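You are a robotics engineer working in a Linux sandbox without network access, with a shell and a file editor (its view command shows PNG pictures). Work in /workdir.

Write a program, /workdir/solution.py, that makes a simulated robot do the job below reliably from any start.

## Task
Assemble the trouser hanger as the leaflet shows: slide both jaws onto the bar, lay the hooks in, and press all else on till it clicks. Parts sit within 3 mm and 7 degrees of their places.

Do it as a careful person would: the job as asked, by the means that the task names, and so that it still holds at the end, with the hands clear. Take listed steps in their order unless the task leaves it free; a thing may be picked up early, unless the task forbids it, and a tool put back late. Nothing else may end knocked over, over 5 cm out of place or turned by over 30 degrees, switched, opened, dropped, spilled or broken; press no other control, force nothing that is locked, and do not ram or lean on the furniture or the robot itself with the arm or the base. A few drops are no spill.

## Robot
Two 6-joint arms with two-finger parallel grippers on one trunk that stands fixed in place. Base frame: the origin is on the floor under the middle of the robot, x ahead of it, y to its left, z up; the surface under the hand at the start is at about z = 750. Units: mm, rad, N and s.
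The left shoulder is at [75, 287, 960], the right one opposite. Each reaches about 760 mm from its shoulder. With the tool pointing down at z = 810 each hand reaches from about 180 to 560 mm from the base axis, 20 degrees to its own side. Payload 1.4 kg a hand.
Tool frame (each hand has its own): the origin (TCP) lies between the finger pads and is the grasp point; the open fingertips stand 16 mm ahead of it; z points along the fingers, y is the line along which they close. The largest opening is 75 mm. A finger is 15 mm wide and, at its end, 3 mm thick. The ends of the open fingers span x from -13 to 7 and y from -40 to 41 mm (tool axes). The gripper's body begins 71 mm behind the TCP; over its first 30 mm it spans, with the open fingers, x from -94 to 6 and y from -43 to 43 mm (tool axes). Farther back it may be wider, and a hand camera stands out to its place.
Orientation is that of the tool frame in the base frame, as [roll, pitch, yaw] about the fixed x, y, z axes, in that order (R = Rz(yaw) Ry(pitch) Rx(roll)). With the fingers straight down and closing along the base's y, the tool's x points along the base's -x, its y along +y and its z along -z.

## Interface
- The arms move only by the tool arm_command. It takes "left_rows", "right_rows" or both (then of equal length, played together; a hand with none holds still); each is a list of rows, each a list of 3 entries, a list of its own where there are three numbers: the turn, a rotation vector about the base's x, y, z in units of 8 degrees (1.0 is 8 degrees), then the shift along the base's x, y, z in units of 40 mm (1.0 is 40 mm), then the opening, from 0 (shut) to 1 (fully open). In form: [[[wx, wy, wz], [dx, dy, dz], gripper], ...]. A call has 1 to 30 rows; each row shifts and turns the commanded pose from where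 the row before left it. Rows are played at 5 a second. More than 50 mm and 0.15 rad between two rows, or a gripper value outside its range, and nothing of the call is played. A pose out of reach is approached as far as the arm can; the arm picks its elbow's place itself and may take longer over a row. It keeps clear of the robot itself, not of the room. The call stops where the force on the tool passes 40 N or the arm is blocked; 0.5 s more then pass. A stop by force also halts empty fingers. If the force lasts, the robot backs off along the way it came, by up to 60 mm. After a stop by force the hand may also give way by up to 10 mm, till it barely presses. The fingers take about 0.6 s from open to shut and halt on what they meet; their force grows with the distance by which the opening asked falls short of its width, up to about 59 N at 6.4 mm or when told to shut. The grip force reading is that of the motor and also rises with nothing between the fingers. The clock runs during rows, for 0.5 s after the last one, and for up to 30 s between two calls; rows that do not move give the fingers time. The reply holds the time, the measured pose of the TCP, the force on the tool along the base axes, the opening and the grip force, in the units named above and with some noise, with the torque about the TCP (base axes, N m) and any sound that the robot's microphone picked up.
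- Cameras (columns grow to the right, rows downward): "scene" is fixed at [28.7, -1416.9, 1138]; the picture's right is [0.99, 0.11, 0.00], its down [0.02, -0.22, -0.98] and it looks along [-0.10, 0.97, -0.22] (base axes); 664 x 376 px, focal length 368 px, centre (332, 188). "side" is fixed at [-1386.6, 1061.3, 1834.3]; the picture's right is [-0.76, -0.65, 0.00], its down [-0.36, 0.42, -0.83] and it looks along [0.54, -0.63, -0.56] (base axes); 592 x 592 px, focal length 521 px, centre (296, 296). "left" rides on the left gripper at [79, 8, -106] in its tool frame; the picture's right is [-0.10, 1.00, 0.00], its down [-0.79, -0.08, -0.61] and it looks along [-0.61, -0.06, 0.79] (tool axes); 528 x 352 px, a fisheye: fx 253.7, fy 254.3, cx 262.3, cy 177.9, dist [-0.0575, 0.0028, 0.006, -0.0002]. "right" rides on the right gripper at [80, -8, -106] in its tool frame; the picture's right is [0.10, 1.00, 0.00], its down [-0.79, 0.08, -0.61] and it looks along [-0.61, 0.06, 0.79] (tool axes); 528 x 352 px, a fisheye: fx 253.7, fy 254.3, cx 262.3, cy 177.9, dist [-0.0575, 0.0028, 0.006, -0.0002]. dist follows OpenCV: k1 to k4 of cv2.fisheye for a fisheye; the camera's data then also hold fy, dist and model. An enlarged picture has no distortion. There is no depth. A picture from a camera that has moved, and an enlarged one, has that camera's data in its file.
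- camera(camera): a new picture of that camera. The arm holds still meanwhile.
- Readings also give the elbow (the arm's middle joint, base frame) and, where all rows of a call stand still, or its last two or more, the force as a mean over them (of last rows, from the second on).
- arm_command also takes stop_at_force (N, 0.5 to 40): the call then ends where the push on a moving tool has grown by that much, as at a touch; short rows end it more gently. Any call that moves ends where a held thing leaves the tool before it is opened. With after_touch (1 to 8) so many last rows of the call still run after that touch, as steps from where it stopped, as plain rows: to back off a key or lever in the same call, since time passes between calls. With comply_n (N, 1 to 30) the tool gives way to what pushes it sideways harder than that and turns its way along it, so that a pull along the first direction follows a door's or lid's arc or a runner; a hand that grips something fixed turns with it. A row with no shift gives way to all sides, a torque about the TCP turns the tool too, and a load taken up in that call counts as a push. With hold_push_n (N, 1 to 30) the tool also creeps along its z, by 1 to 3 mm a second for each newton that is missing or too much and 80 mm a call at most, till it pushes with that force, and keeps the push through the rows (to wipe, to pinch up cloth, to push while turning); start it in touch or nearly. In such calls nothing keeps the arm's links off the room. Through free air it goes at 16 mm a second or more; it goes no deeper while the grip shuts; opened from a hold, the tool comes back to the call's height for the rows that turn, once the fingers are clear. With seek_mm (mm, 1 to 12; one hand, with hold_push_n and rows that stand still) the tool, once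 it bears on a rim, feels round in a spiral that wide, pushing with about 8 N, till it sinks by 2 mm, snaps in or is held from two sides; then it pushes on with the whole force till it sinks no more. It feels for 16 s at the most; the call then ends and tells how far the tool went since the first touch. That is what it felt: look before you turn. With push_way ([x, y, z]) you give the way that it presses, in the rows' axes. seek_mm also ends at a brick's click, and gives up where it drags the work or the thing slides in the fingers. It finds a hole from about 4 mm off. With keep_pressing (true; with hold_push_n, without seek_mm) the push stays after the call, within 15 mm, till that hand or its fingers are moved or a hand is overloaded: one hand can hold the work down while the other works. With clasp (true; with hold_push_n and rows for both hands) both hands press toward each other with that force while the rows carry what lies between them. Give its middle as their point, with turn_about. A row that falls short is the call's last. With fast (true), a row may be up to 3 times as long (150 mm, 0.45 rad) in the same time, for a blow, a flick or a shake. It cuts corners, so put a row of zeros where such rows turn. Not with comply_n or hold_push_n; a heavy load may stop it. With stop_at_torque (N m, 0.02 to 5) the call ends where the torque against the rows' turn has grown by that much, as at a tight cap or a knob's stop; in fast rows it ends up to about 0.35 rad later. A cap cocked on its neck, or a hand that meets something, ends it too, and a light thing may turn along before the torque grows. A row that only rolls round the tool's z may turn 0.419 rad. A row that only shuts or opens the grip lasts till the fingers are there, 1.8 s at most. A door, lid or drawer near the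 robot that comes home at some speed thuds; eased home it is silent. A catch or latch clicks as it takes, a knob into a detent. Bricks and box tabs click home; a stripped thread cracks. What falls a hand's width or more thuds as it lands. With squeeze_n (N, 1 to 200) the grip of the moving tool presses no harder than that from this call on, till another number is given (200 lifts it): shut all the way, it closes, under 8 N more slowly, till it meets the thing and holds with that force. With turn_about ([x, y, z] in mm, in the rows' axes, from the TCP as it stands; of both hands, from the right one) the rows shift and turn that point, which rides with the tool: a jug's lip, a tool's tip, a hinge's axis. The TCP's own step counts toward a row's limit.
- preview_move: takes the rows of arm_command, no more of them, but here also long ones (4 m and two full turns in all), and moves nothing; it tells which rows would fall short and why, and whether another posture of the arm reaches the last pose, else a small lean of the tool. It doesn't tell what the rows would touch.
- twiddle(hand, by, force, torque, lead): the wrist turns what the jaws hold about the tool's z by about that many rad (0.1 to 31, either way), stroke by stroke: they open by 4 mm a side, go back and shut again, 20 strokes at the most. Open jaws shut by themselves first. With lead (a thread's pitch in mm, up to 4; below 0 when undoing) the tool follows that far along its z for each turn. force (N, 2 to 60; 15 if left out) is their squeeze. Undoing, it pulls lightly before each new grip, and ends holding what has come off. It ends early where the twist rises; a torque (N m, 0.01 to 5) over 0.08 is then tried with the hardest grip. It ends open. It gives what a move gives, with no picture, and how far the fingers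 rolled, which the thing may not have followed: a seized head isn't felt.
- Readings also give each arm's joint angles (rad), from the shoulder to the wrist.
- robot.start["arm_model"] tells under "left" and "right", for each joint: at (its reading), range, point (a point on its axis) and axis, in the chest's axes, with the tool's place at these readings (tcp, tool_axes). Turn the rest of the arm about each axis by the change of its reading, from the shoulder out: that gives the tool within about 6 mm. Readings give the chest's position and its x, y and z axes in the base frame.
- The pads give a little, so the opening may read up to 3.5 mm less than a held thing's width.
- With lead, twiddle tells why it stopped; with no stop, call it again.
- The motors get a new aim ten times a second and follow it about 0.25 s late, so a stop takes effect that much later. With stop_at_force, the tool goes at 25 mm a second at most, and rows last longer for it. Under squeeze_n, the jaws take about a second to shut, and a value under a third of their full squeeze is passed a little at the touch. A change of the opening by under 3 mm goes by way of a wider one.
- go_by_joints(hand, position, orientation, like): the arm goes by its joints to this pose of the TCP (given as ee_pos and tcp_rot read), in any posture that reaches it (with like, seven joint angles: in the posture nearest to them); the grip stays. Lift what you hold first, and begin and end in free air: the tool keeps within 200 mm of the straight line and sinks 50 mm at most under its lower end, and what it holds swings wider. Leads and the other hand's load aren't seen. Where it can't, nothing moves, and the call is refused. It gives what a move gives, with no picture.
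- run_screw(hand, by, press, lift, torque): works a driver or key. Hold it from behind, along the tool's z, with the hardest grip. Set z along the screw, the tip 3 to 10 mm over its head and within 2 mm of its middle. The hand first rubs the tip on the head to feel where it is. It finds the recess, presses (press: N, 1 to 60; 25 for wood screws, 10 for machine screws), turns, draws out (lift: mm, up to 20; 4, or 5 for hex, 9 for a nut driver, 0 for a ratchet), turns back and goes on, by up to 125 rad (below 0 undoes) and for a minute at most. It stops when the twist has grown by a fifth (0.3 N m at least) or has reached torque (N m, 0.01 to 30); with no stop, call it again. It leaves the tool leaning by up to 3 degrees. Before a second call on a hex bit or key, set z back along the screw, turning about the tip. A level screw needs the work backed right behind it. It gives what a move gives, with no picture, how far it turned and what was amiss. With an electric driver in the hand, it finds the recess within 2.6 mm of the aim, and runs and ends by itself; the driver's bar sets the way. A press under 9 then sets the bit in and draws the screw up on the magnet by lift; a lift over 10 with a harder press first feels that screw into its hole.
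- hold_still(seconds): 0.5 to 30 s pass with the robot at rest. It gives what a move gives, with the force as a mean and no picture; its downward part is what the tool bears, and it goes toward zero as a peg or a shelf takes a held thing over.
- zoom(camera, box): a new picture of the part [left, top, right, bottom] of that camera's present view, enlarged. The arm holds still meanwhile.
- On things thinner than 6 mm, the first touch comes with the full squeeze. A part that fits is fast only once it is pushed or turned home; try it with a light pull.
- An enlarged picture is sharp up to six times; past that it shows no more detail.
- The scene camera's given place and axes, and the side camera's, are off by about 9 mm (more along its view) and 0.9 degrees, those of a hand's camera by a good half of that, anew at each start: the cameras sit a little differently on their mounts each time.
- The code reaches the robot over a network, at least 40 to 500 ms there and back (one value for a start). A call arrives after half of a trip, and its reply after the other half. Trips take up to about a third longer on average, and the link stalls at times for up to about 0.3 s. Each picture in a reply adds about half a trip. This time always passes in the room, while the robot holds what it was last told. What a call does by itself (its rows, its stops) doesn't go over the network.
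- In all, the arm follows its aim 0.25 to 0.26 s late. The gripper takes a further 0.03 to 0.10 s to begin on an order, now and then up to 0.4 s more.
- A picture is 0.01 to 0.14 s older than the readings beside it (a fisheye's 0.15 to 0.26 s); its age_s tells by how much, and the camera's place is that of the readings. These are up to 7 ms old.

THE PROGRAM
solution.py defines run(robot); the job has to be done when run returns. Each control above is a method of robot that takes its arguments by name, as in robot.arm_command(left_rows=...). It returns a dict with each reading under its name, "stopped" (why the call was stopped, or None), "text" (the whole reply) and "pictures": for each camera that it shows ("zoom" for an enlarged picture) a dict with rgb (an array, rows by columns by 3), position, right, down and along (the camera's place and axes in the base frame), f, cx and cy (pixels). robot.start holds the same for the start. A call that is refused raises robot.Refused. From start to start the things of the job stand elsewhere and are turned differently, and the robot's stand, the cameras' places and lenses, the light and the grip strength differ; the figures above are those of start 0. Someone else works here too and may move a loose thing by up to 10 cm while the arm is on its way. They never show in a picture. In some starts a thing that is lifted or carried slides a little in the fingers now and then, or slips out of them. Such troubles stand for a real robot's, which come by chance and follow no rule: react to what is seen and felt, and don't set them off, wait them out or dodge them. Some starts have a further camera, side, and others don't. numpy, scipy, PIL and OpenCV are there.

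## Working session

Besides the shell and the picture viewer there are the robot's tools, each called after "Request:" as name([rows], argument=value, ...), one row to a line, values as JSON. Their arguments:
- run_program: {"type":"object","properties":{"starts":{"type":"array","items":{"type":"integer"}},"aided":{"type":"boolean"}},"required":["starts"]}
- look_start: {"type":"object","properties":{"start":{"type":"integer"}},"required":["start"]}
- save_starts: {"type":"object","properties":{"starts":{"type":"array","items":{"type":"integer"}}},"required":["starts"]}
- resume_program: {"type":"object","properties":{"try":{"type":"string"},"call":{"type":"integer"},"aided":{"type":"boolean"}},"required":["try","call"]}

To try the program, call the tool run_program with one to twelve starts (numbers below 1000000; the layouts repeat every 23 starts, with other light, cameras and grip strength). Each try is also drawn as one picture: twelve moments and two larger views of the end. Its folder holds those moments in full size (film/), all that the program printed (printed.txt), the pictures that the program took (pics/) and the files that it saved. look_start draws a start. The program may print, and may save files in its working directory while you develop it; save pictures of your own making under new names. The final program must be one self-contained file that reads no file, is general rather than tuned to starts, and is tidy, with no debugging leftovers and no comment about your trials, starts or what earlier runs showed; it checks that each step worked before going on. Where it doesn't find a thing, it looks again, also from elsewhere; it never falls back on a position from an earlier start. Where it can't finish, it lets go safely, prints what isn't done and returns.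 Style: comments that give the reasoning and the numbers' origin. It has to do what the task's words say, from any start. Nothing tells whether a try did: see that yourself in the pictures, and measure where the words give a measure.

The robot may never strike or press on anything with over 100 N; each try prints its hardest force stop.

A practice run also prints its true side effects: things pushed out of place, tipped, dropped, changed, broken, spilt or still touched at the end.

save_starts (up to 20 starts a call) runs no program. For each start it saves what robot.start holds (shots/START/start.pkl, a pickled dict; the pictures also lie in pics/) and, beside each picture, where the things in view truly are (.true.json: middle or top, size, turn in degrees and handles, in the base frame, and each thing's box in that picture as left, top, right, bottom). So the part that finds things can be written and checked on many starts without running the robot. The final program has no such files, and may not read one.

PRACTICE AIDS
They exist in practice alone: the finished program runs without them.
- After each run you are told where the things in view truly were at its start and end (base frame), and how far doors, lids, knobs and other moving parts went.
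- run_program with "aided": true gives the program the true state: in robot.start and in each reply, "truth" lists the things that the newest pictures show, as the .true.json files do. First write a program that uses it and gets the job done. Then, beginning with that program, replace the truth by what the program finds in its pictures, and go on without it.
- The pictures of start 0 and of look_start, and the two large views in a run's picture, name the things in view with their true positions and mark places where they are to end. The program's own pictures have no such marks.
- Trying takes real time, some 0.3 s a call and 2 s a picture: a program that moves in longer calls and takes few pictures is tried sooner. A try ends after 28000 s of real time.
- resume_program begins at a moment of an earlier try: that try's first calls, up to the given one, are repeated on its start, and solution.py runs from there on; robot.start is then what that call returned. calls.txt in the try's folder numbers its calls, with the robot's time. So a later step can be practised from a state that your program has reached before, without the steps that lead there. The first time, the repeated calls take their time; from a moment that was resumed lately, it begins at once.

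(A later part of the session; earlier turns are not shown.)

Request:
run_program(starts=[112,113,114,115,116,117,118,119,120,121,122,123])

```text
start 112: the program ran to its end; ended at 1939 s after 1326 calls; force stops 0; side effects: none; picture: runs/033_start112/film.png
truly, at the start (base frame, mm): white hanger frame middle [496.0, 13.0, 759.0], turned -92.0 degrees; large grey hook middle [377.0, 21.0, 755.0], turned 39.0 degrees; small grey hook middle [577.0, -306.0, 756.0], turned -80.0 degrees; blue hanger jaw middle [400.0, 368.0, 761.0], turned 53.0 degrees; blue hanger jaw middle [406.0, -211.0, 761.0], turned -120.0 degrees; white neck cover middle [617.0, 235.0, 757.0], turned -130.0 degrees; red size button middle [642.0, -224.0, 755.0], turned 170.0 degrees; black grip pad middle [359.0, 163.0, 754.0], turned 48.0 degrees; white hanger lever middle [612.0, 330.0, 754.0], turned 120.0 degrees; wide steel spring middle [484.0, 241.0, 760.0], turned 90.0 degrees; grey end stop middle [632.0, 179.0, 757.0], turned 126.0 degrees; black grip pad middle [545.0, -232.0, 754.0], turned 34.0 degrees; white hanger lever middle [518.0, -415.0, 754.0], turned -44.0 degrees; wide steel spring middle [438.0, -292.0, 760.0], turned -105.0 degrees; grey end stop middle [330.0, -263.0, 757.0], turned 115.0 degrees; teal dryer arm middle [425.0, -509.0, 758.0], turned 2.0 degrees
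truly, at the end (base frame, mm): white hanger frame middle [396.0, -29.0, 759.0], turned -88.0 degrees; large grey hook middle [449.0, -26.0, 755.0], turned -87.0 degrees; small grey hook middle [355.0, -31.0, 756.0], turned -87.0 degrees; blue hanger jaw middle [364.0, 88.0, 761.0], turned -86.0 degrees; blue hanger jaw middle [372.0, -147.0, 761.0], turned -88.0 degrees; white neck cover middle [411.0, -28.0, 759.0], turned -88.0 degrees; red size button middle [384.0, -29.0, 767.0], turned -30.0 degrees; white hanger lever middle [364.0, 88.0, 765.0], turned -86.0 degrees; wide steel spring middle [356.0, 88.0, 761.0], turned 95.0 degrees; grey end stop middle [378.0, 125.0, 757.0], turned 91.0 degrees; black grip pad middle [336.0, -148.0, 757.0], turned 91.0 degrees; white hanger lever middle [372.0, -147.0, 765.0], turned -88.0 degrees; wide steel spring middle [364.0, -147.0, 761.0], turned -86.0 degrees; grey end stop middle [390.0, -184.0, 757.0], turned -87.0 degrees; teal dryer arm middle [425.0, -509.0, 758.0], turned 2.0 degrees; blue packet middle [425.0, 515.0, 758.0], turned -6.0 degrees
truly, parts that move: brown mailer right front ear turns from 90 (shut) to 0 (open) degrees: -0 at the start, -0 to -0 on the way, -0 at the end; brown mailer right inner wall turns from 90 (shut) to 0 (open) degrees: 0 at the start, 0 to 0 on the way, 0 at the end
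the jaw has been moved
the jaw on the right is not on the bar
The hanger is assembled.

start 113: the program ran to its end; ended at 1326 s after 1213 calls; force stops 0; side effects: none; picture: runs/033_start113/film.png
truly, at the start (base frame, mm): white hanger frame middle [497.0, 42.0, 759.0], turned -87.0 degrees; large grey hook middle [631.0, 147.0, 755.0], turned -39.0 degrees; small grey hook middle [597.0, -199.0, 756.0], turned -123.0 degrees; blue hanger jaw middle [401.0, 35.0, 761.0], turned 22.0 degrees; blue hanger jaw middle [407.0, -223.0, 761.0], turned 97.0 degrees; white neck cover middle [497.0, 290.0, 757.0], turned 39.0 degrees; red size button middle [489.0, -247.0, 755.0], turned 11.0 degrees; black grip pad middle [610.0, 61.0, 754.0], turned 74.0 degrees; white hanger lever middle [596.0, 287.0, 754.0], turned -64.0 degrees; wide steel spring middle [366.0, 167.0, 760.0], turned 121.0 degrees; grey end stop middle [403.0, -58.0, 757.0], turned 35.0 degrees; black grip pad middle [424.0, -433.0, 754.0], turned -155.0 degrees; white hanger lever middle [581.0, -392.0, 754.0], turned -18.0 degrees; wide steel spring middle [655.0, -334.0, 760.0], turned -157.0 degrees; grey end stop middle [343.0, -335.0, 757.0], turned -120.0 degrees; blue packet middle [425.0, 515.0, 758.0], turned -6.0 degrees
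truly, at the end (base frame, mm): white hanger frame middle [421.0, 78.0, 759.0], turned -90.0 degrees; large grey hook middle [474.0, 79.0, 755.0], turned -89.0 degrees; small grey hook middle [381.0, 78.0, 756.0], turned -90.0 degrees; blue hanger jaw middle [392.0, 196.0, 761.0], turned -88.0 degrees; blue hanger jaw middle [394.0, -41.0, 761.0], turned -89.0 degrees; white neck cover middle [436.0, 78.0, 759.0], turned 90.0 degrees; red size button middle [409.0, 78.0, 767.0], turned 35.0 degrees; white hanger lever middle [392.0, 196.0, 765.0], turned -88.0 degrees; wide steel spring middle [384.0, 196.0, 761.0], turned 92.0 degrees; grey end stop middle [408.0, 233.0, 757.0], turned -88.0 degrees; black grip pad middle [358.0, -41.0, 757.0], turned -90.0 degrees; white hanger lever middle [394.0, -41.0, 765.0], turned -89.0 degrees; wide steel spring middle [386.0, -41.0, 761.0], turned -89.0 degrees; grey end stop middle [410.0, -77.0, 757.0], turned -87.0 degrees; teal dryer arm middle [425.0, -509.0, 758.0], turned 2.0 degrees; blue packet middle [425.0, 515.0, 758.0], turned -6.0 degrees
truly, parts that move: brown mailer right front ear turns from 90 (shut) to 0 (open) degrees: -0 at the start, -0 to -0 on the way, -0 at the end; brown mailer right inner wall turns from 90 (shut) to 0 (open) degrees: 0 at the start, 0 to 0 on the way, 0 at the end
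The hanger is assembled.

start 114: the program ran to its end; ended at 1479 s after 1269 calls; force stops 0; side effects: none; picture: runs/033_start114/film.png
truly, at the start (base frame, mm): white hanger frame middle [495.0, -66.0, 759.0], turned -92.0 degrees; large grey hook middle [353.0, 302.0, 755.0], turned 40.0 degrees; small grey hook middle [649.0, 108.0, 756.0], turned 60.0 degrees; blue hanger jaw middle [345.0, 197.0, 761.0], turned 96.0 degrees; blue hanger jaw middle [405.0, -451.0, 761.0], turned 80.0 degrees; white neck cover middle [519.0, 336.0, 757.0], turned 7.0 degrees; red size button middle [356.0, -100.0, 755.0], turned -55.0 degrees; black grip pad middle [631.0, 35.0, 754.0], turned -62.0 degrees; white hanger lever middle [576.0, 187.0, 754.0], turned 77.0 degrees; wide steel spring middle [314.0, 74.0, 760.0], turned 81.0 degrees; grey end stop middle [415.0, 390.0, 757.0], turned -32.0 degrees; black grip pad middle [375.0, -18.0, 754.0], turned 123.0 degrees; white hanger lever middle [421.0, -303.0, 754.0], turned -21.0 degrees; wide steel spring middle [607.0, -168.0, 760.0], turned 9.0 degrees; grey end stop middle [646.0, -365.0, 757.0], turned 156.0 degrees; blue packet middle [375.0, 515.0, 758.0], turned -6.0 degrees
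truly, at the end (base frame, mm): white hanger frame middle [366.0, -9.0, 759.0], turned -90.0 degrees; large grey hook middle [419.0, -9.0, 755.0], turned -91.0 degrees; small grey hook middle [325.0, -9.0, 756.0], turned -91.0 degrees; blue hanger jaw middle [337.0, 110.0, 761.0], turned -88.0 degrees; blue hanger jaw middle [338.0, -127.0, 761.0], turned -89.0 degrees; white neck cover middle [381.0, -9.0, 759.0], turned 90.0 degrees; red size button middle [354.0, -9.0, 767.0], turned -39.0 degrees; white hanger lever middle [337.0, 110.0, 765.0], turned -88.0 degrees; wide steel spring middle [329.0, 109.0, 761.0], turned 93.0 degrees; grey end stop middle [352.0, 146.0, 757.0], turned -90.0 degrees; black grip pad middle [302.0, -127.0, 757.0], turned 90.0 degrees; white hanger lever middle [338.0, -127.0, 765.0], turned -89.0 degrees; wide steel spring middle [330.0, -127.0, 761.0], turned 91.0 degrees; grey end stop middle [355.0, -164.0, 757.0], turned -89.0 degrees; blue packet middle [375.0, 515.0, 758.0], turned -6.0 degrees; teal dryer arm middle [375.0, -509.0, 758.0], turned 2.0 degrees
truly, parts that move: brown mailer right inner wall turns from 90 (shut) to 0 (open) degrees: 0 at the start, 0 to 0 on the way, 0 at the end; brown mailer right front ear turns from 90 (shut) to 0 (open) degrees: -0 at the start, -0 to -0 on the way, -0 at the end
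The hanger is assembled.

start 115: the program ran to its end; ended at 1451 s after 1301 calls; force stops 0; side effects: none; picture: runs/033_start115/film.png
truly, at the start (base frame, mm): white hanger frame middle [492.0, -20.0, 759.0], turned 85.0 degrees; large grey hook middle [349.0, 369.0, 755.0], turned 65.0 degrees; small grey hook middle [382.0, -195.0, 756.0], turned 105.0 degrees; blue hanger jaw middle [330.0, 40.0, 761.0], turned -174.0 degrees; blue hanger jaw middle [537.0, -311.0, 761.0], turned 38.0 degrees; white neck cover middle [412.0, 288.0, 757.0], turned -19.0 degrees; red size button middle [635.0, -211.0, 755.0], turned 176.0 degrees; black grip pad middle [462.0, 201.0, 754.0], turned 168.0 degrees; white hanger lever middle [496.0, 295.0, 754.0], turned 161.0 degrees; wide steel spring middle [572.0, 129.0, 760.0], turned -24.0 degrees; grey end stop middle [389.0, 51.0, 757.0], turned 164.0 degrees; black grip pad middle [430.0, -435.0, 754.0], turned 99.0 degrees; white hanger lever middle [419.0, -296.0, 754.0], turned 130.0 degrees; wide steel spring middle [621.0, -113.0, 760.0], turned 156.0 degrees; grey end stop middle [659.0, 16.0, 757.0], turned -68.0 degrees; teal dryer arm middle [375.0, -509.0, 758.0], turned 2.0 degrees
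truly, at the end (base frame, mm): white hanger frame middle [402.0, 68.0, 759.0], turned -89.0 degrees; large grey hook middle [455.0, 68.0, 755.0], turned -89.0 degrees; small grey hook middle [361.0, 68.0, 756.0], turned -91.0 degrees; blue hanger jaw middle [372.0, 186.0, 761.0], turned -90.0 degrees; blue hanger jaw middle [375.0, -50.0, 761.0], turned -91.0 degrees; white neck cover middle [417.0, 68.0, 759.0], turned -89.0 degrees; red size button middle [390.0, 68.0, 767.0], turned -133.0 degrees; black grip pad middle [336.0, 185.0, 757.0], turned -89.0 degrees; white hanger lever middle [372.0, 186.0, 765.0], turned -90.0 degrees; wide steel spring middle [364.0, 186.0, 761.0], turned -89.0 degrees; grey end stop middle [388.0, 222.0, 757.0], turned 88.0 degrees; black grip pad middle [339.0, -49.0, 757.0], turned 88.0 degrees; white hanger lever middle [375.0, -50.0, 765.0], turned -91.0 degrees; wide steel spring middle [367.0, -49.0, 761.0], turned -91.0 degrees; grey end stop middle [391.0, -87.0, 757.0], turned 91.0 degrees; blue packet middle [375.0, 515.0, 758.0], turned -6.0 degrees
the frame is no longer where it was
the right arm was stopped: stopped in row 7 (right hand): the held thing left the tool; the commanded pose is now the measured one
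the fingers did not get round the end stop
The hanger is assembled.

start 116: the program ran to its end; ended at 1462 s after 1281 calls; force stops 0; side effects: none; picture: runs/033_start116/film.png
truly, at the start (base frame, mm): white hanger frame middle [507.0, -60.0, 759.0], turned -90.0 degrees; large grey hook middle [615.0, 114.0, 755.0], turned 91.0 degrees; small grey hook middle [375.0, -466.0, 756.0], turned -21.0 degrees; blue hanger jaw middle [418.0, 231.0, 761.0], turned 158.0 degrees; blue hanger jaw middle [367.0, -110.0, 761.0], turned 140.0 degrees; white neck cover middle [727.0, 243.0, 757.0], turned -141.0 degrees; red size button middle [441.0, -98.0, 755.0], turned -138.0 degrees; black grip pad middle [497.0, 283.0, 754.0], turned 135.0 degrees; white hanger lever middle [387.0, 55.0, 754.0], turned 171.0 degrees; wide steel spring middle [544.0, 214.0, 760.0], turned -141.0 degrees; grey end stop middle [393.0, -225.0, 757.0], turned -108.0 degrees; black grip pad middle [686.0, -275.0, 754.0], turned 75.0 degrees; white hanger lever middle [598.0, -414.0, 754.0], turned -157.0 degrees; wide steel spring middle [673.0, -171.0, 760.0], turned -130.0 degrees; grey end stop middle [634.0, -107.0, 757.0], turned 58.0 degrees; blue packet middle [425.0, 465.0, 758.0], turned -6.0 degrees
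truly, at the end (base frame, mm): white hanger frame middle [402.0, 65.0, 759.0], turned -89.0 degrees; large grey hook middle [456.0, 65.0, 755.0], turned -89.0 degrees; small grey hook middle [362.0, 64.0, 756.0], turned -90.0 degrees; blue hanger jaw middle [373.0, 182.0, 761.0], turned -87.0 degrees; blue hanger jaw middle [376.0, -53.0, 761.0], turned -90.0 degrees; white neck cover middle [418.0, 65.0, 759.0], turned 91.0 degrees; red size button middle [390.0, 64.0, 767.0], turned -137.0 degrees; black grip pad middle [337.0, 180.0, 757.0], turned 93.0 degrees; white hanger lever middle [373.0, 182.0, 765.0], turned -87.0 degrees; wide steel spring middle [365.0, 182.0, 761.0], turned -87.0 degrees; grey end stop middle [393.0, -91.0, 757.0], turned -91.0 degrees; black grip pad middle [340.0, -53.0, 757.0], turned 91.0 degrees; white hanger lever middle [376.0, -53.0, 765.0], turned -90.0 degrees; wide steel spring middle [368.0, -53.0, 761.0], turned -89.0 degrees; grey end stop middle [388.0, 219.0, 757.0], turned -90.0 degrees; blue packet middle [425.0, 465.0, 758.0], turned -6.0 degrees
the fingers did not get round the neck cover
the lever has been moved
The hanger is assembled.

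start 117: the program ran to its end; ended at 1061 s after 974 calls; force stops 0; side effects: none; picture: runs/033_start117/film.png
truly, at the start (base frame, mm): white hanger frame middle [407.0, -60.0, 759.0], turned -90.0 degrees; large grey hook middle [559.0, 40.0, 755.0], turned 69.0 degrees; small grey hook middle [275.0, -199.0, 756.0], turned -6.0 degrees; blue hanger jaw middle [436.0, 174.0, 761.0], turned 47.0 degrees; blue hanger jaw middle [433.0, -432.0, 761.0], turned 116.0 degrees; white neck cover middle [292.0, 101.0, 757.0], turned 62.0 degrees; red size button middle [495.0, -180.0, 755.0], turned -161.0 degrees; black grip pad middle [288.0, 251.0, 754.0], turned 130.0 degrees; white hanger lever middle [343.0, 345.0, 754.0], turned 105.0 degrees; wide steel spring middle [563.0, 205.0, 760.0], turned -123.0 degrees; grey end stop middle [342.0, -71.0, 757.0], turned -106.0 degrees; black grip pad middle [341.0, -23.0, 754.0], turned 96.0 degrees; white hanger lever middle [549.0, -89.0, 754.0], turned -178.0 degrees; wide steel spring middle [477.0, -342.0, 760.0], turned -27.0 degrees; grey end stop middle [233.0, 77.0, 757.0], turned 131.0 degrees; teal dryer arm middle [325.0, -559.0, 758.0], turned 2.0 degrees
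truly, at the end (base frame, mm): white hanger frame middle [408.0, -62.0, 759.0], turned -90.0 degrees; large grey hook middle [461.0, -61.0, 755.0], turned -89.0 degrees; small grey hook middle [368.0, -61.0, 756.0], turned -90.0 degrees; blue hanger jaw middle [380.0, 56.0, 761.0], turned -90.0 degrees; blue hanger jaw middle [380.0, -180.0, 761.0], turned -92.0 degrees; white neck cover middle [423.0, -62.0, 759.0], turned 90.0 degrees; red size button middle [396.0, -62.0, 767.0], turned 53.0 degrees; black grip pad middle [344.0, 56.0, 757.0], turned 90.0 degrees; white hanger lever middle [380.0, 56.0, 765.0], turned -90.0 degrees; wide steel spring middle [372.0, 56.0, 761.0], turned -90.0 degrees; grey end stop middle [396.0, -217.0, 757.0], turned -89.0 degrees; black grip pad middle [344.0, -178.0, 757.0], turned 88.0 degrees; white hanger lever middle [380.0, -180.0, 765.0], turned -92.0 degrees; wide steel spring middle [372.0, -179.0, 761.0], turned -92.0 degrees; grey end stop middle [396.0, 93.0, 757.0], turned 90.0 degrees; blue packet middle [325.0, 465.0, 758.0], turned -6.0 degrees
The hanger is assembled.

start 118: the program ran to its end; ended at 1286 s after 1202 calls; force stops 0; side effects: none; picture: runs/033_start118/film.png
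truly, at the start (base frame, mm): white hanger frame middle [461.0, -73.0, 759.0], turned -96.0 degrees; large grey hook middle [597.0, -232.0, 755.0], turned -175.0 degrees; small grey hook middle [331.0, -376.0, 756.0], turned -161.0 degrees; blue hanger jaw middle [313.0, 29.0, 761.0], turned -45.0 degrees; blue hanger jaw middle [515.0, -482.0, 761.0], turned 82.0 degrees; white neck cover middle [510.0, 192.0, 757.0], turned 130.0 degrees; red size button middle [576.0, -357.0, 755.0], turned 93.0 degrees; black grip pad middle [343.0, 197.0, 754.0], turned 79.0 degrees; white hanger lever middle [337.0, 352.0, 754.0], turned -48.0 degrees; wide steel spring middle [623.0, 17.0, 760.0], turned -178.0 degrees; grey end stop middle [630.0, 239.0, 757.0], turned 7.0 degrees; black grip pad middle [573.0, 21.0, 754.0], turned -10.0 degrees; white hanger lever middle [343.0, -155.0, 754.0], turned 104.0 degrees; wide steel spring middle [560.0, -45.0, 760.0], turned 8.0 degrees; grey end stop middle [595.0, -122.0, 757.0], turned -127.0 degrees; blue packet middle [375.0, 465.0, 758.0], turned -6.0 degrees
truly, at the end (base frame, mm): white hanger frame middle [398.0, 66.0, 759.0], turned -89.0 degrees; large grey hook middle [451.0, 66.0, 755.0], turned -90.0 degrees; small grey hook middle [357.0, 65.0, 756.0], turned -90.0 degrees; blue hanger jaw middle [367.0, 182.0, 761.0], turned -89.0 degrees; blue hanger jaw middle [372.0, -53.0, 761.0], turned -90.0 degrees; white neck cover middle [413.0, 66.0, 759.0], turned 92.0 degrees; red size button middle [386.0, 65.0, 767.0], turned 143.0 degrees; black grip pad middle [331.0, 182.0, 757.0], turned 91.0 degrees; white hanger lever middle [367.0, 182.0, 765.0], turned -90.0 degrees; wide steel spring middle [359.0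, 182.0, 761.0], turned -91.0 degrees; grey end stop middle [382.0, 220.0, 757.0], turned -88.0 degrees; black grip pad middle [336.0, -53.0, 757.0], turned -91.0 degrees; white hanger lever middle [372.0, -53.0, 765.0], turned -90.0 degrees; wide steel spring middle [364.0, -53.0, 761.0], turned 89.0 degrees; grey end stop middle [389.0, -90.0, 757.0], turned -88.0 degrees; blue packet middle [375.0, 465.0, 758.0], turned -6.0 degrees
The hanger is assembled.

start 119: the program ran to its end; ended at 1638 s after 1185 calls; force stops 0; side effects: none; picture: runs/033_start119/film.png
truly, at the start (base frame, mm): white hanger frame middle [446.0, -69.0, 759.0], turned 86.0 degrees; large grey hook middle [647.0, 171.0, 755.0], turned 86.0 degrees; small grey hook middle [543.0, 8.0, 756.0], turned -157.0 degrees; blue hanger jaw middle [464.0, 185.0, 761.0], turned -138.0 degrees; blue hanger jaw middle [573.0, -275.0, 761.0], turned -76.0 degrees; white neck cover middle [707.0, -37.0, 757.0], turned -169.0 degrees; red size button middle [680.0, -141.0, 755.0], turned -32.0 degrees; black grip pad middle [569.0, 301.0, 754.0], turned -12.0 degrees; white hanger lever middle [429.0, 430.0, 754.0], turned -54.0 degrees; wide steel spring middle [515.0, 363.0, 760.0], turned 16.0 degrees; grey end stop middle [324.0, -76.0, 757.0], turned 170.0 degrees; black grip pad middle [549.0, -411.0, 754.0], turned -151.0 degrees; white hanger lever middle [401.0, -363.0, 754.0], turned -153.0 degrees; wide steel spring middle [514.0, -357.0, 760.0], turned 112.0 degrees; grey end stop middle [541.0, -116.0, 757.0], turned -59.0 degrees; teal dryer arm middle [425.0, -509.0, 758.0], turned 2.0 degrees
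truly, at the end (base frame, mm): white hanger frame middle [402.0, -67.0, 759.0], turned -93.0 degrees; large grey hook middle [455.0, -71.0, 755.0], turned -93.0 degrees; small grey hook middle [362.0, -65.0, 756.0], turned -93.0 degrees; blue hanger jaw middle [381.0, 52.0, 761.0], turned -92.0 degrees; blue hanger jaw middle [367.0, -183.0, 761.0], turned -93.0 degrees; white neck cover middle [417.0, -68.0, 759.0], turned -94.0 degrees; red size button middle [390.0, -67.0, 767.0], turned 51.0 degrees; white hanger lever middle [381.0, 52.0, 765.0], turned -92.0 degrees; wide steel spring middle [373.0, 52.0, 761.0], turned 87.0 degrees; grey end stop middle [399.0, 88.0, 757.0], turned 87.0 degrees; black grip pad middle [331.0, -181.0, 757.0], turned -94.0 degrees; white hanger lever middle [367.0, -183.0, 765.0], turned -93.0 degrees; wide steel spring middle [359.0, -183.0, 761.0], turned 86.0 degrees; grey end stop middle [381.0, -221.0, 757.0], turned -95.0 degrees; teal dryer arm middle [425.0, -509.0, 758.0], turned 2.0 degrees; blue packet middle [425.0, 515.0, 758.0], turned -6.0 degrees
truly, parts that move: brown mailer right front ear turns from 90 (shut) to 0 (open) degrees: -0 at the start, -0 to -0 on the way, -0 at the end; brown mailer right inner wall turns from 90 (shut) to 0 (open) degrees: 0 at the start, 0 to 0 on the way, 0 at the end
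the frame is no longer where it was
The hanger is assembled.

start 120: the program ran to its end; ended at 1826 s after 1323 calls; force stops 0; side effects: none; picture: runs/033_start120/film.png
truly, at the start (base frame, mm): white hanger frame middle [507.0, -66.0, 759.0], turned -88.0 degrees; large grey hook middle [706.0, -46.0, 755.0], turned -156.0 degrees; small grey hook middle [586.0, -58.0, 756.0], turned -4.0 degrees; blue hanger jaw middle [543.0, 238.0, 761.0], turned 67.0 degrees; blue hanger jaw middle [420.0, -68.0, 761.0], turned 11.0 degrees; white neck cover middle [650.0, 151.0, 757.0], turned -92.0 degrees; red size button middle [363.0, -228.0, 755.0], turned -7.0 degrees; black grip pad middle [400.0, 398.0, 754.0], turned 148.0 degrees; white hanger lever middle [370.0, 322.0, 754.0], turned 118.0 degrees; wide steel spring middle [384.0, 37.0, 760.0], turned -48.0 degrees; grey end stop middle [324.0, -15.0, 757.0], turned 27.0 degrees; black grip pad middle [660.0, -287.0, 754.0], turned 34.0 degrees; white hanger lever middle [445.0, -354.0, 754.0], turned 117.0 degrees; wide steel spring middle [611.0, -260.0, 760.0], turned -135.0 degrees; grey end stop middle [601.0, -446.0, 757.0], turned -129.0 degrees; blue packet middle [425.0, 465.0, 758.0], turned -6.0 degrees
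truly, at the end (base frame, mm): white hanger frame middle [430.0, -70.0, 759.0], turned -89.0 degrees; large grey hook middle [483.0, -69.0, 755.0], turned -88.0 degrees; small grey hook middle [390.0, -71.0, 756.0], turned -88.0 degrees; blue hanger jaw middle [399.0, 46.0, 761.0], turned -89.0 degrees; blue hanger jaw middle [405.0, -188.0, 761.0], turned -88.0 degrees; white neck cover middle [446.0, -70.0, 759.0], turned -88.0 degrees; red size button middle [418.0, -70.0, 767.0], turned -125.0 degrees; white hanger lever middle [399.0, 46.0, 765.0], turned -88.0 degrees; wide steel spring middle [391.0, 46.0, 761.0], turned -88.0 degrees; grey end stop middle [414.0, 84.0, 757.0], turned -88.0 degrees; black grip pad middle [369.0, -189.0, 757.0], turned -89.0 degrees; white hanger lever middle [405.0, -188.0, 765.0], turned -88.0 degrees; wide steel spring middle [397.0, -189.0, 761.0], turned -88.0 degrees; grey end stop middle [422.0, -225.0, 757.0], turned -88.0 degrees; blue packet middle [425.0, 465.0, 758.0], turned -6.0 degrees; teal dryer arm middle [425.0, -559.0, 758.0], turned 2.0 degrees
The hanger is assembled.

start 121: the program ran to its end; ended at 1495 s after 1227 calls; force stops 1, the hardest at 40 N; side effects: none; picture: runs/033_start121/film.png
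truly, at the start (base frame, mm): white hanger frame middle [468.0, -112.0, 759.0], turned 93.0 degrees; large grey hook middle [567.0, 133.0, 755.0], turned -73.0 degrees; small grey hook middle [317.0, -43.0, 756.0], turned 175.0 degrees; blue hanger jaw middle [354.0, 427.0, 761.0], turned -174.0 degrees; blue hanger jaw middle [363.0, -406.0, 761.0], turned 112.0 degrees; white neck cover middle [388.0, 26.0, 757.0], turned 137.0 degrees; red size button middle [615.0, -274.0, 755.0], turned 110.0 degrees; black grip pad middle [335.0, 44.0, 754.0], turned 82.0 degrees; white hanger lever middle [542.0, 254.0, 754.0], turned 157.0 degrees; wide steel spring middle [616.0, 356.0, 760.0], turned -15.0 degrees; grey end stop middle [400.0, -154.0, 757.0], turned -42.0 degrees; black grip pad middle [575.0, -76.0, 754.0], turned -70.0 degrees; white hanger lever middle [576.0, -195.0, 754.0], turned 64.0 degrees; wide steel spring middle [396.0, -73.0, 760.0], turned -149.0 degrees; grey end stop middle [433.0, -333.0, 757.0], turned -138.0 degrees; teal dryer arm middle [375.0, -509.0, 758.0], turned 2.0 degrees
truly, at the end (base frame, mm): white hanger frame middle [406.0, 73.0, 759.0], turned -89.0 degrees; large grey hook middle [459.0, 74.0, 755.0], turned -89.0 degrees; small grey hook middle [366.0, 72.0, 756.0], turned -90.0 degrees; blue hanger jaw middle [375.0, 191.0, 761.0], turned -90.0 degrees; blue hanger jaw middle [381.0, -46.0, 761.0], turned -88.0 degrees; white neck cover middle [421.0, 73.0, 759.0], turned 92.0 degrees; red size button middle [394.0, 73.0, 767.0], turned 155.0 degrees; white hanger lever middle [375.0, 191.0, 765.0], turned -91.0 degrees; wide steel spring middle [367.0, 191.0, 761.0], turned -91.0 degrees; grey end stop middle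 [390.0, 228.0, 757.0], turned 90.0 degrees; black grip pad middle [345.0, -47.0, 757.0], turned -88.0 degrees; white hanger lever middle [381.0, -46.0, 765.0], turned -88.0 degrees; wide steel spring middle [373.0, -47.0, 761.0], turned 92.0 degrees; grey end stop middle [398.0, -82.0, 757.0], turned -86.0 degrees; teal dryer arm middle [375.0, -509.0, 758.0], turned 2.0 degrees; blue packet middle [375.0, 515.0, 758.0], turned -6.0 degrees
truly, parts that move: brown mailer right inner wall turns from 90 (shut) to 0 (open) degrees: 0 at the start, 0 to 0 on the way, 0 at the end; brown mailer right front ear turns from 90 (shut) to 0 (open) degrees: -0 at the start, -0 to -0 on the way, -0 at the end
the right arm was stopped: stopped in row 2 (right hand): the force on the tool passed its limit at 40 N (the readings are from after the stop); the commanded pose is now the measured one
The hanger is assembled.

start 122: the program ran to its end; ended at 2184 s after 1760 calls; force stops 0; side effects: none; picture: runs/033_start122/film.png
truly, at the start (base frame, mm): white hanger frame middle [449.0, -50.0, 759.0], turned -93.0 degrees; large grey hook middle [593.0, 80.0, 755.0], turned 69.0 degrees; small grey hook middle [653.0, -166.0, 756.0], turned 4.0 degrees; blue hanger jaw middle [564.0, -49.0, 761.0], turned 129.0 degrees; blue hanger jaw middle [414.0, -326.0, 761.0], turned 1.0 degrees; white neck cover middle [367.0, 170.0, 757.0], turned -96.0 degrees; red size button middle [319.0, -164.0, 755.0], turned -97.0 degrees; black grip pad middle [673.0, 226.0, 754.0], turned -147.0 degrees; white hanger lever middle [565.0, 229.0, 754.0], turned 15.0 degrees; wide steel spring middle [400.0, 258.0, 760.0], turned 78.0 degrees; grey end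 stop middle [598.0, 313.0, 757.0], turned -134.0 degrees; black grip pad middle [578.0, -153.0, 754.0], turned -77.0 degrees; white hanger lever middle [528.0, -445.0, 754.0], turned -69.0 degrees; wide steel spring middle [549.0, -262.0, 760.0], turned -19.0 degrees; grey end stop middle [303.0, -45.0, 757.0], turned 140.0 degrees; blue packet middle [375.0, 465.0, 758.0], turned -6.0 degrees
truly, at the end (base frame, mm): white hanger frame middle [355.0, 69.0, 759.0], turned -91.0 degrees; large grey hook middle [408.0, 68.0, 755.0], turned -92.0 degrees; small grey hook middle [315.0, 69.0, 756.0], turned -89.0 degrees; blue hanger jaw middle [328.0, 178.0, 761.0], turned -89.0 degrees; blue hanger jaw middle [325.0, -38.0, 761.0], turned -91.0 degrees; white neck cover middle [370.0, 69.0, 759.0], turned -90.0 degrees; red size button middle [343.0, 70.0, 767.0], turned -57.0 degrees; black grip pad middle [292.0, 177.0, 757.0], turned 92.0 degrees; white hanger lever middle [565.0, 229.0, 754.0], turned 15.0 degrees; wide steel spring middle [400.0, 258.0, 760.0], turned 78.0 degrees; grey end stop middle [344.0, 225.0, 757.0], turned 88.0 degrees; black grip pad middle [289.0, -38.0, 757.0], turned -92.0 degrees; white hanger lever middle [528.0, -445.0, 754.0], turned -69.0 degrees; wide steel spring middle [549.0, -262.0, 760.0], turned -19.0 degrees; grey end stop middle [291.0, -123.0, 757.0], turned 93.0 degrees; blue packet middle [375.0, 465.0, 758.0], turned -6.0 degrees
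the fingers missed the frame
the fingers missed the frame
the fingers did not get round the small hook
the end stop on the right does not go in
the fingers did not get round the end stop on its side
the fingers did not get round the end stop on its side
the fingers did not get round the end stop on its side
the fingers did not get round the end stop on its side
the jaw on the right is not on the bar
the frame is no longer where it was
the jaw on the right is not on the bar
the frame is no longer where it was
the frame is not to be found
Not done: jaw on the right, end stop on the right, lever on the left, lever on the right, spring on the left, spring on the right.

start 123: the program ran to its end; ended at 1958 s after 1329 calls; force stops 0; side effects: none; picture: runs/033_start123/film.png
truly, at the start (base frame, mm): white hanger frame middle [457.0, -60.0, 759.0], turned -90.0 degrees; large grey hook middle [612.0, 39.0, 755.0], turned 87.0 degrees; small grey hook middle [629.0, -69.0, 756.0], turned 90.0 degrees; blue hanger jaw middle [484.0, 223.0, 761.0], turned -158.0 degrees; blue hanger jaw middle [340.0, -277.0, 761.0], turned 148.0 degrees; white neck cover middle [376.0, 293.0, 757.0], turned 35.0 degrees; red size button middle [536.0, -96.0, 755.0], turned -100.0 degrees; black grip pad middle [312.0, -59.0, 754.0], turned 136.0 degrees; white hanger lever middle [363.0, 53.0, 754.0], turned -161.0 degrees; wide steel spring middle [594.0, 186.0, 760.0], turned 80.0 degrees; grey end stop middle [496.0, 138.0, 757.0], turned 164.0 degrees; black grip pad middle [563.0, -56.0, 754.0], turned 164.0 degrees; white hanger lever middle [551.0, -245.0, 754.0], turned 3.0 degrees; wide steel spring middle [633.0, -266.0, 760.0], turned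 159.0 degrees; grey end stop middle [547.0, -150.0, 757.0], turned 69.0 degrees; teal dryer arm middle [375.0, -559.0, 758.0], turned 2.0 degrees
truly, at the end (base frame, mm): white hanger frame middle [389.0, 73.0, 759.0], turned -87.0 degrees; large grey hook middle [442.0, 77.0, 755.0], turned -86.0 degrees; small grey hook middle [349.0, 71.0, 756.0], turned -87.0 degrees; blue hanger jaw middle [354.0, 189.0, 761.0], turned -87.0 degrees; blue hanger jaw middle [367.0, -47.0, 761.0], turned -88.0 degrees; white neck cover middle [404.0, 74.0, 759.0], turned 93.0 degrees; red size button middle [377.0, 73.0, 767.0], turned -81.0 degrees; black grip pad middle [319.0, 187.0, 757.0], turned -87.0 degrees; white hanger lever middle [354.0, 189.0, 765.0], turned -87.0 degrees; wide steel spring middle [347.0, 189.0, 761.0], turned 95.0 degrees; grey end stop middle [369.0, 228.0, 757.0], turned 92.0 degrees; black grip pad middle [331.0, -48.0, 757.0], turned -88.0 degrees; white hanger lever middle [367.0, -47.0, 765.0], turned -87.0 degrees; wide steel spring middle [359.0, -47.0, 761.0], turned -87.0 degrees; grey end stop middle [385.0, -82.0, 757.0], turned 95.0 degrees; blue packet middle [375.0, 465.0, 758.0], turned -6.0 degrees
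truly, parts that move: brown mailer right front ear turns from 90 (shut) to 0 (open) degrees: -0 at the start, -0 to -0 on the way, -0 at the end; brown mailer right inner wall turns from 90 (shut) to 0 (open) degrees: 0 at the start, 0 to 0 on the way, 0 at the end
the neck cover has been moved
the fingers did not get round the pad
the fingers did not get round the end stop
The hanger is assembled.
```

```bash
cd /workdir; ls; wc -l src/*.py solution.py; ls -d runs/* 2>/dev/null | tail -15; diff -r src /tmp/src_033 && echo same
```

```text
dev
pics
runs
shots
solution.py
src
start0
    17 src/00_head.py
    63 src/10_geometry.py
   202 src/20_shapes.py
    59 src/25_kinds.py
   322 src/30_vision.py
   380 src/40_arm.py
   258 src/50_bench.py
    45 src/55_leaflet.py
   282 src/60_plan.py
   211 src/70_handling.py
   340 src/75_fitting.py
   261 src/80_job.py
  2452 solution.py
  4892 total
runs/032_start109
runs/032_start110
runs/032_start111
runs/033_start112
runs/033_start113
runs/033_start114
runs/033_start115
runs/033_start116
runs/033_start117
runs/033_start118
runs/033_start119
runs/033_start120
runs/033_start121
runs/033_start122
runs/033_start123
same
```

```bash
cd /workdir; cat runs/033_start122/printed.txt; ls runs/033_start122 runs/033_start122/film; ls runs/033_start122/pics | wc -l; wc runs/033_start122/calls.txt
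```

```text
the fingers missed the frame
the fingers missed the frame
the fingers did not get round the small hook
the end stop on the right does not go in
the fingers did not get round the end stop on its side
the fingers did not get round the end stop on its side
the fingers did not get round the end stop on its side
the fingers did not get round the end stop on its side
the jaw on the right is not on the bar
the frame is no longer where it was
the jaw on the right is not on the bar
the frame is no longer where it was
the frame is not to be found
Not done: jaw on the right, end stop on the right, lever on the left, lever on the right, spring on the left, spring on the right.
runs/033_start122:
calls.txt
film
film.png
pics
printed.txt
solution.py

runs/033_start122/film:
00_0s.png
01_49s.png
02_102s.png
03_214s.png
04_328s.png
05_509s.png
06_699s.png
07_862s.png
08_1061s.png
09_1452s.png
10_1787s.png
11_2184s.png
1044
 1760  7040 40378 runs/033_start122/calls.txt
```

```bash
cd /workdir; cat src/00_head.py src/55_leaflet.py src/70_handling.py
```

```text
"""Assembles the trouser hanger with two soft arms and their hand cameras.

Units are mm, rad, N and s unless a name says otherwise.  A pose is a 4 x 4 matrix.
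"""
import collections
import contextlib
import functools
import itertools
import math

import cv2
import numpy as np
from scipy.spatial import ConvexHull
from scipy.spatial.transform import Rotation

TABLE = 750.0  # height of the bench; the arms are calibrated against this plane
UP = np.array([0.0, 0.0, 1.0])
# --------------------------------------------------------------------------------------
# The hanger as the leaflet shows it
# --------------------------------------------------------------------------------------

class Seat:
    """A part's place, at `position` in the frame's axes, or in those of the jaw in the seat `on`.

    `key` is the point of the part that has to meet its mate, and `entries` are the heights above the seat
    at which it meets a rim on its way down.  Under `down` it is past them all, and only the click is missing.
    """

    def __init__(self, kind, position, entries=(), down=3.5, key=(0, 0, 0), on=None, clicks=True):
        self.kind, self.local, self.on, self.clicks = kind, shift(*position), on, clicks
        self.entries, self.down, self.key = entries, down, np.array(key, float)
        self.in_frame = self.local if on is None else on.local @ self.local
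        self.stations = [self.in_frame]  # the poses, in the frame's axes, to which a hand brings the part
        if kind is JAW:
            self.stations.insert(0, shift(math.copysign(JAW_START, position[0]), JAW_VEER))
        self.part = None
        self.has_clicked = self.doubtful = False

    def __str__(self):
        return self.kind.name + {-1: " on the left", 0: "", 1: " on the right"}[int(np.sign(self.in_frame[0, 3]))]


# The places along the bar are scaled from the leaflet's view from above by the bar's 332 mm.
JAW_PLACE, STOP_PLACE, BAR_END = 118.0, 155.0, 166.0
JAW_START = BAR_END + 18 + 3  # half a jaw and a small gap beyond the bar's end
JAW_VEER = 0.9  # pushed beside its middle, a jaw veers by about this much in crossing that gap


def leaflet_steps():
    """Steps 2 to 7 of the leaflet.  Within one of these lists the order is free."""
    jaws = [Seat(JAW, (side * JAW_PLACE, 0, 0), clicks=False) for side in (-1, 1)]
    return [
        [Seat(SMALL_HOOK, (0, 0, 0), (16.5, 9.3), 2.8, clicks=False)],
        [Seat(LARGE_HOOK, (0, 0, 0), (9.3,), 2.8, key=(0, 22, 3), clicks=False)],
        [Seat(BUTTON, (0, 0, 11.9), (7.2,))],
        [Seat(COVER, (0, 28, 2.2), (9.6,))],
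        jaws,
        [Seat(PAD, (0, -52, 3.15), (1.9,), on=jaw) for jaw in jaws]
        + [Seat(STOP, (side * STOP_PLACE, 0, 0), (8.5, 4.7), 1.6) for side in (-1, 1)],
        [Seat(LEVER, (0, 0, 11.3), (8.2,), key=(0, 0, 4), on=jaw) for jaw in jaws],
        [Seat(SPRING, (0, -24, 0), (18.9, 2.5), on=jaw) for jaw in jaws],
    ]
# --------------------------------------------------------------------------------------
# Handling: looking round, taking a part up and putting it down
# --------------------------------------------------------------------------------------

# Fingertips' place, heading and lean (degrees) of the left hand; the right one mirrors them.  Together the
# views show all of the bench that the arms can reach, most of it twice, and the postures are varied enough
# to calibrate the arms.
SURVEY = [((330, 70, 920), -20, 0), ((260, 200, 900), 10, 0), ((340, 250, 900), 40, 0), ((400, 170, 850), 65, 5),
          ((490, 250, 880), 30, 5), ((560, 250, 920), 30, 25), ((450, 310, 880), -40, 0)]
PARKED = ((230, 460, 900), 45, 0)


def mirrored(arm, tip, heading, lean):
    return hand_pose(np.array(tip) * [1, arm.sign, 1], arm.sign * np.radians(heading), np.radians(lean))


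def nearest_equal(kind, T, like):
    return min(equal_poses(kind, T), key=lambda equal: np.linalg.norm((equal - like)[:3, :3]))


class Handling:
    def __init__(self, robot):
        self.arms = [Arm(robot, side) for side in ("left", "right")]
        self.bench = Bench(self.arms)
        self.grip_in_use = None
        self.searches = collections.Counter()

    def park(self, arm):
        T = mirrored(arm, *PARKED)
        if np.linalg.norm(arm.T[:3, 3] - T[:3, 3]) > 40:
            arm.travel(T)

    def go(self, arm, T, opening=None):
        """Only one arm is over the work at a time."""
        self.park(self.arms[arm is self.arms[0]])
        arm.travel(T, opening)

    def approach(self, arm, T, opening=None):
        """Goes over a place and makes sure that nothing has been moved there meanwhile."""
        self.go(arm, T, opening)
        before = {part: part.centre for part in self.bench.parts}
        self.bench.scan(arm)
        for part in self.bench.parts:
            if np.linalg.norm(part.centre - before.get(part, np.inf)) > 8 \
                    and np.linalg.norm(part.centre - arm.tip) < part.shape.radius + 90:
                self.grip_in_use = None  # no fault of the grip
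                raise Setback(f"the {part} has been moved")

    def survey(self):
        views = []
        for arm in self.arms:
            best = 0.0
            for station in SURVEY:
                with reported():  # a picture from wherever the hand got to serves as well
                    self.go(arm, mirrored(arm, *station), 75 if best < 0.88 else 0)
                if best < 0.88:
                    share, mount = find_fingertips(arm)
                    if share > max(best, 0.5):
                        best = share
                        arm.set_mount(mount)
                views.append((arm, arm.q, arm.body().shape, self.bench.scan(arm, again=True)))
        self.bench.weed()
        for arm, q, hand, view in views:
            view.T = arm.camera(q)
            self.bench.note_mat(view, Body(hand, arm.tool(q)))

    def viewpoints(self, point, height=130):
        """Arms and poses from which to look at a place from several sides."""
        for arm in sorted(self.arms, key=lambda arm: np.linalg.norm(point - arm.kin.shoulder)):
            x, y, _ = point - arm.kin.shoulder
            for turn in (0, 0.9, -0.9):
                heading = math.atan2(y, x) + turn
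                for lean in (0, 0.2, 0.4, 0.6):
                    back = 1.3 * height * math.tan(lean) * np.array([math.cos(heading), math.sin(heading)])
                    T = hand_pose(np.r_[point[:2] - back, TABLE + height], heading, lean)
                    if arm.strain(T) < np.inf:
                        yield arm, T
                        break

    def look_for(self, kind):
        """Looks where the part was last seen, then everywhere, and from other places than before."""
        self.searches[kind] += 1
        places = [(self.bench.last_seen[kind], 4)] if kind in self.bench.last_seen else []
        aside = 35 * (self.searches[kind] % 3 - 1)
        places += [(np.array([x, y + aside, TABLE]), 1) for y in (420, 140, -140, -420) for x in (330, 520, 680)]
        for place, count in places:
            for arm, T in itertools.islice(self.viewpoints(place), count):
                self.go(arm, T, 75)
                self.bench.scan(arm)
                if kind in self.bench.missing() and (count > 1 or kind not in self.bench.last_seen):
                    self.bench.comb(arm, kind, place)
                if kind not in self.bench.missing():
                    del self.searches[kind]
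                    return
        raise Setback(f"the {kind} is not to be found")

    def locate(self, arm, part, reach=10):
        """Takes a close look at a part that lies on the bench.  Returns its pose as the picture alone tells it."""
        view = arm.zoom(part.centre, part.shape.radius + reach)
        body = Body(part.shape, part.T)
        others = [arm.body()] + [other for other in self.bench.parts if other is not part]
        turns = np.arange(-2, 3) * min(3, 100 / part.shape.radius)
        body.T = best_of(search(view, body, others, reach, turns))[1]
        share = fit(view, body, others, [6, 6, 6, 1.5, 1.5, 5]).share
        if share < 0.55 and part in self.bench.parts:
            self.bench.lose(part)
        if part not in self.bench.parts:
            raise Setback(f"the {part} is no longer where it was")
        if part.propped:
            part.T = body.T
        else:
            self.bench.note(arm, part, inv(view.T) @ body.T, share)
        return body.T if share > 0.8 else part.T

    def straddle(self, part, option):
        """Brings the open fingers down on both sides of a part."""
        grip = self.grip_in_use = option.grip
        arm = grip.arm

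        def goal():
            return nearest_equal(part.kind, part.T, option.T) @ grip.tool

        self.approach(arm, goal(), grip.hold.width + SPARE_OPENING)
        self.locate(arm, part)
        arm.glide(shift(z=min(part.shape.high[2], 15) + 4 - grip.hold.z) @ goal())
        beyond = apply(self.locate(arm, part, 5), grip.hold[:3]) - apply(part.T, grip.hold[:3])
        part.touched()
        # From so near, a part's size tells its distance to 1.5 mm; any more is an error of the outstretched arm.
        part.T = shift(*beyond * (1 - 1.5 / max(np.linalg.norm(beyond), 1.5))) @ part.T
        arm.trim(goal(), TIP, *((2.5, 1.5, 3) if grip.far else (0.8, 0.7, 1.5)))
        miss = arm.tip - apply(goal(), TIP)
        if np.linalg.norm(miss[:2]) > (6 if grip.far else 3) or abs(miss[2]) > 2.2:
            raise Setback(f"the fingers did not get round the {part}")

    def draw_in(self, part, take, leave):
        """A part that is held askew sits badly, so it is held gently and kept just over the mat."""
        arm = take.grip.arm
        self.straddle(part, take)
        step = leave.T[:3, 3] - take.T[:3, 3]
        part.T = shift(*step) @ part.T
        self.bench.lose(part)  # it may turn, and has to be found anew
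        try:
            arm.fingers(0, squeeze_n=10)
            end = shift(*step) @ arm.T
            arm.glide(shift(z=3) @ end, step=5)
            while arm.T[2, 3] > end[2, 3] + 0.5 and arm.tap(2):
                pass
        finally:
            arm.fingers(take.grip.hold.width + SPARE_OPENING, squeeze_n=200)
        arm.rise()

    def pick(self, part, option):
        arm, hold = option.grip.arm, option.grip.hold
        self.straddle(part, option)
        arm.fingers(0)
        if abs(arm.width - hold.width) > 5:
            if not part.seat and part.kind is not FRAME:
                self.bench.lose(part)
            raise Setback(f"the fingers missed the {part}")
        if part.seat:
            part.seat.part = None
        arm.load, arm.take, part.seat, part.propped = part, option, None, False
        part.T = nearest_equal(part.kind, part.T, option.T)
        part.ride_on(arm)
        part.local = shift(y=-apply(part.local, hold[:3])[1]) @ part.local  # closing has centred it
        arm.rise()
        self.check_load(arm, arm.zoom(part.centre, part.shape.radius + 8), 3)

    def check_load(self, arm, view, reach=2):
        """Finds how the part sits in the fingers.  Its height is known best from where it was taken up."""
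        part, others = arm.load, [arm.body()] + self.bench.parts
        before = part.T

        def refit(T, slack):
            part.T = T
            reaches = (reach, 1.5, 0.8, 0.4, 0.4)
            return fit(view, part, others, slack, apply(inv(part.local), TIP), reaches).share, part.T

        share, T = refit(before, [1.5, 1.5, 0.4, 2, 2, 3])
        if share < 0.7:  # it may have slid
            part.T = before
            slid_share, slid = refit(best_of(search(view, part, others, 7, (-4, 0, 4)))[1], [3, 3, 2, 5, 5, 4])
            share, T = best_of([(share, T), (slid_share - 0.12, slid)])
        part.T = T
        if share < 0.5 or abs(arm.width - arm.take.grip.hold.width) > 5:
            part.T = before
            raise Setback(f"the {part} has slipped")

    def let_go(self, arm, spare=SPARE_OPENING):
        part, arm.load = arm.load, None
        if part:
            part.ride_on(None)
        arm.fingers(arm.width + spare)
        arm.rise()

    def put(self, option):
        part = option.grip.arm.load
        self.set_down(option)
        self.locate(option.grip.arm, part)

    def set_down(self, option):
        arm = option.grip.arm
        part = arm.load
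        tool = nearest_equal(part.kind, option.T, option.T @ option.grip.tool @ part.local) @ inv(part.local)
        self.approach(arm, tool)
        arm.glide(shift(z=2) @ tool)
        while arm.lowest(arm.T) > -4 and arm.tap(2):
            pass
        if arm.lowest(arm.T) > 5 and not arm.aim_is_sure:
            raise Setback(f"the {arm.side} arm cannot get down there")
        self.let_go(arm)
```

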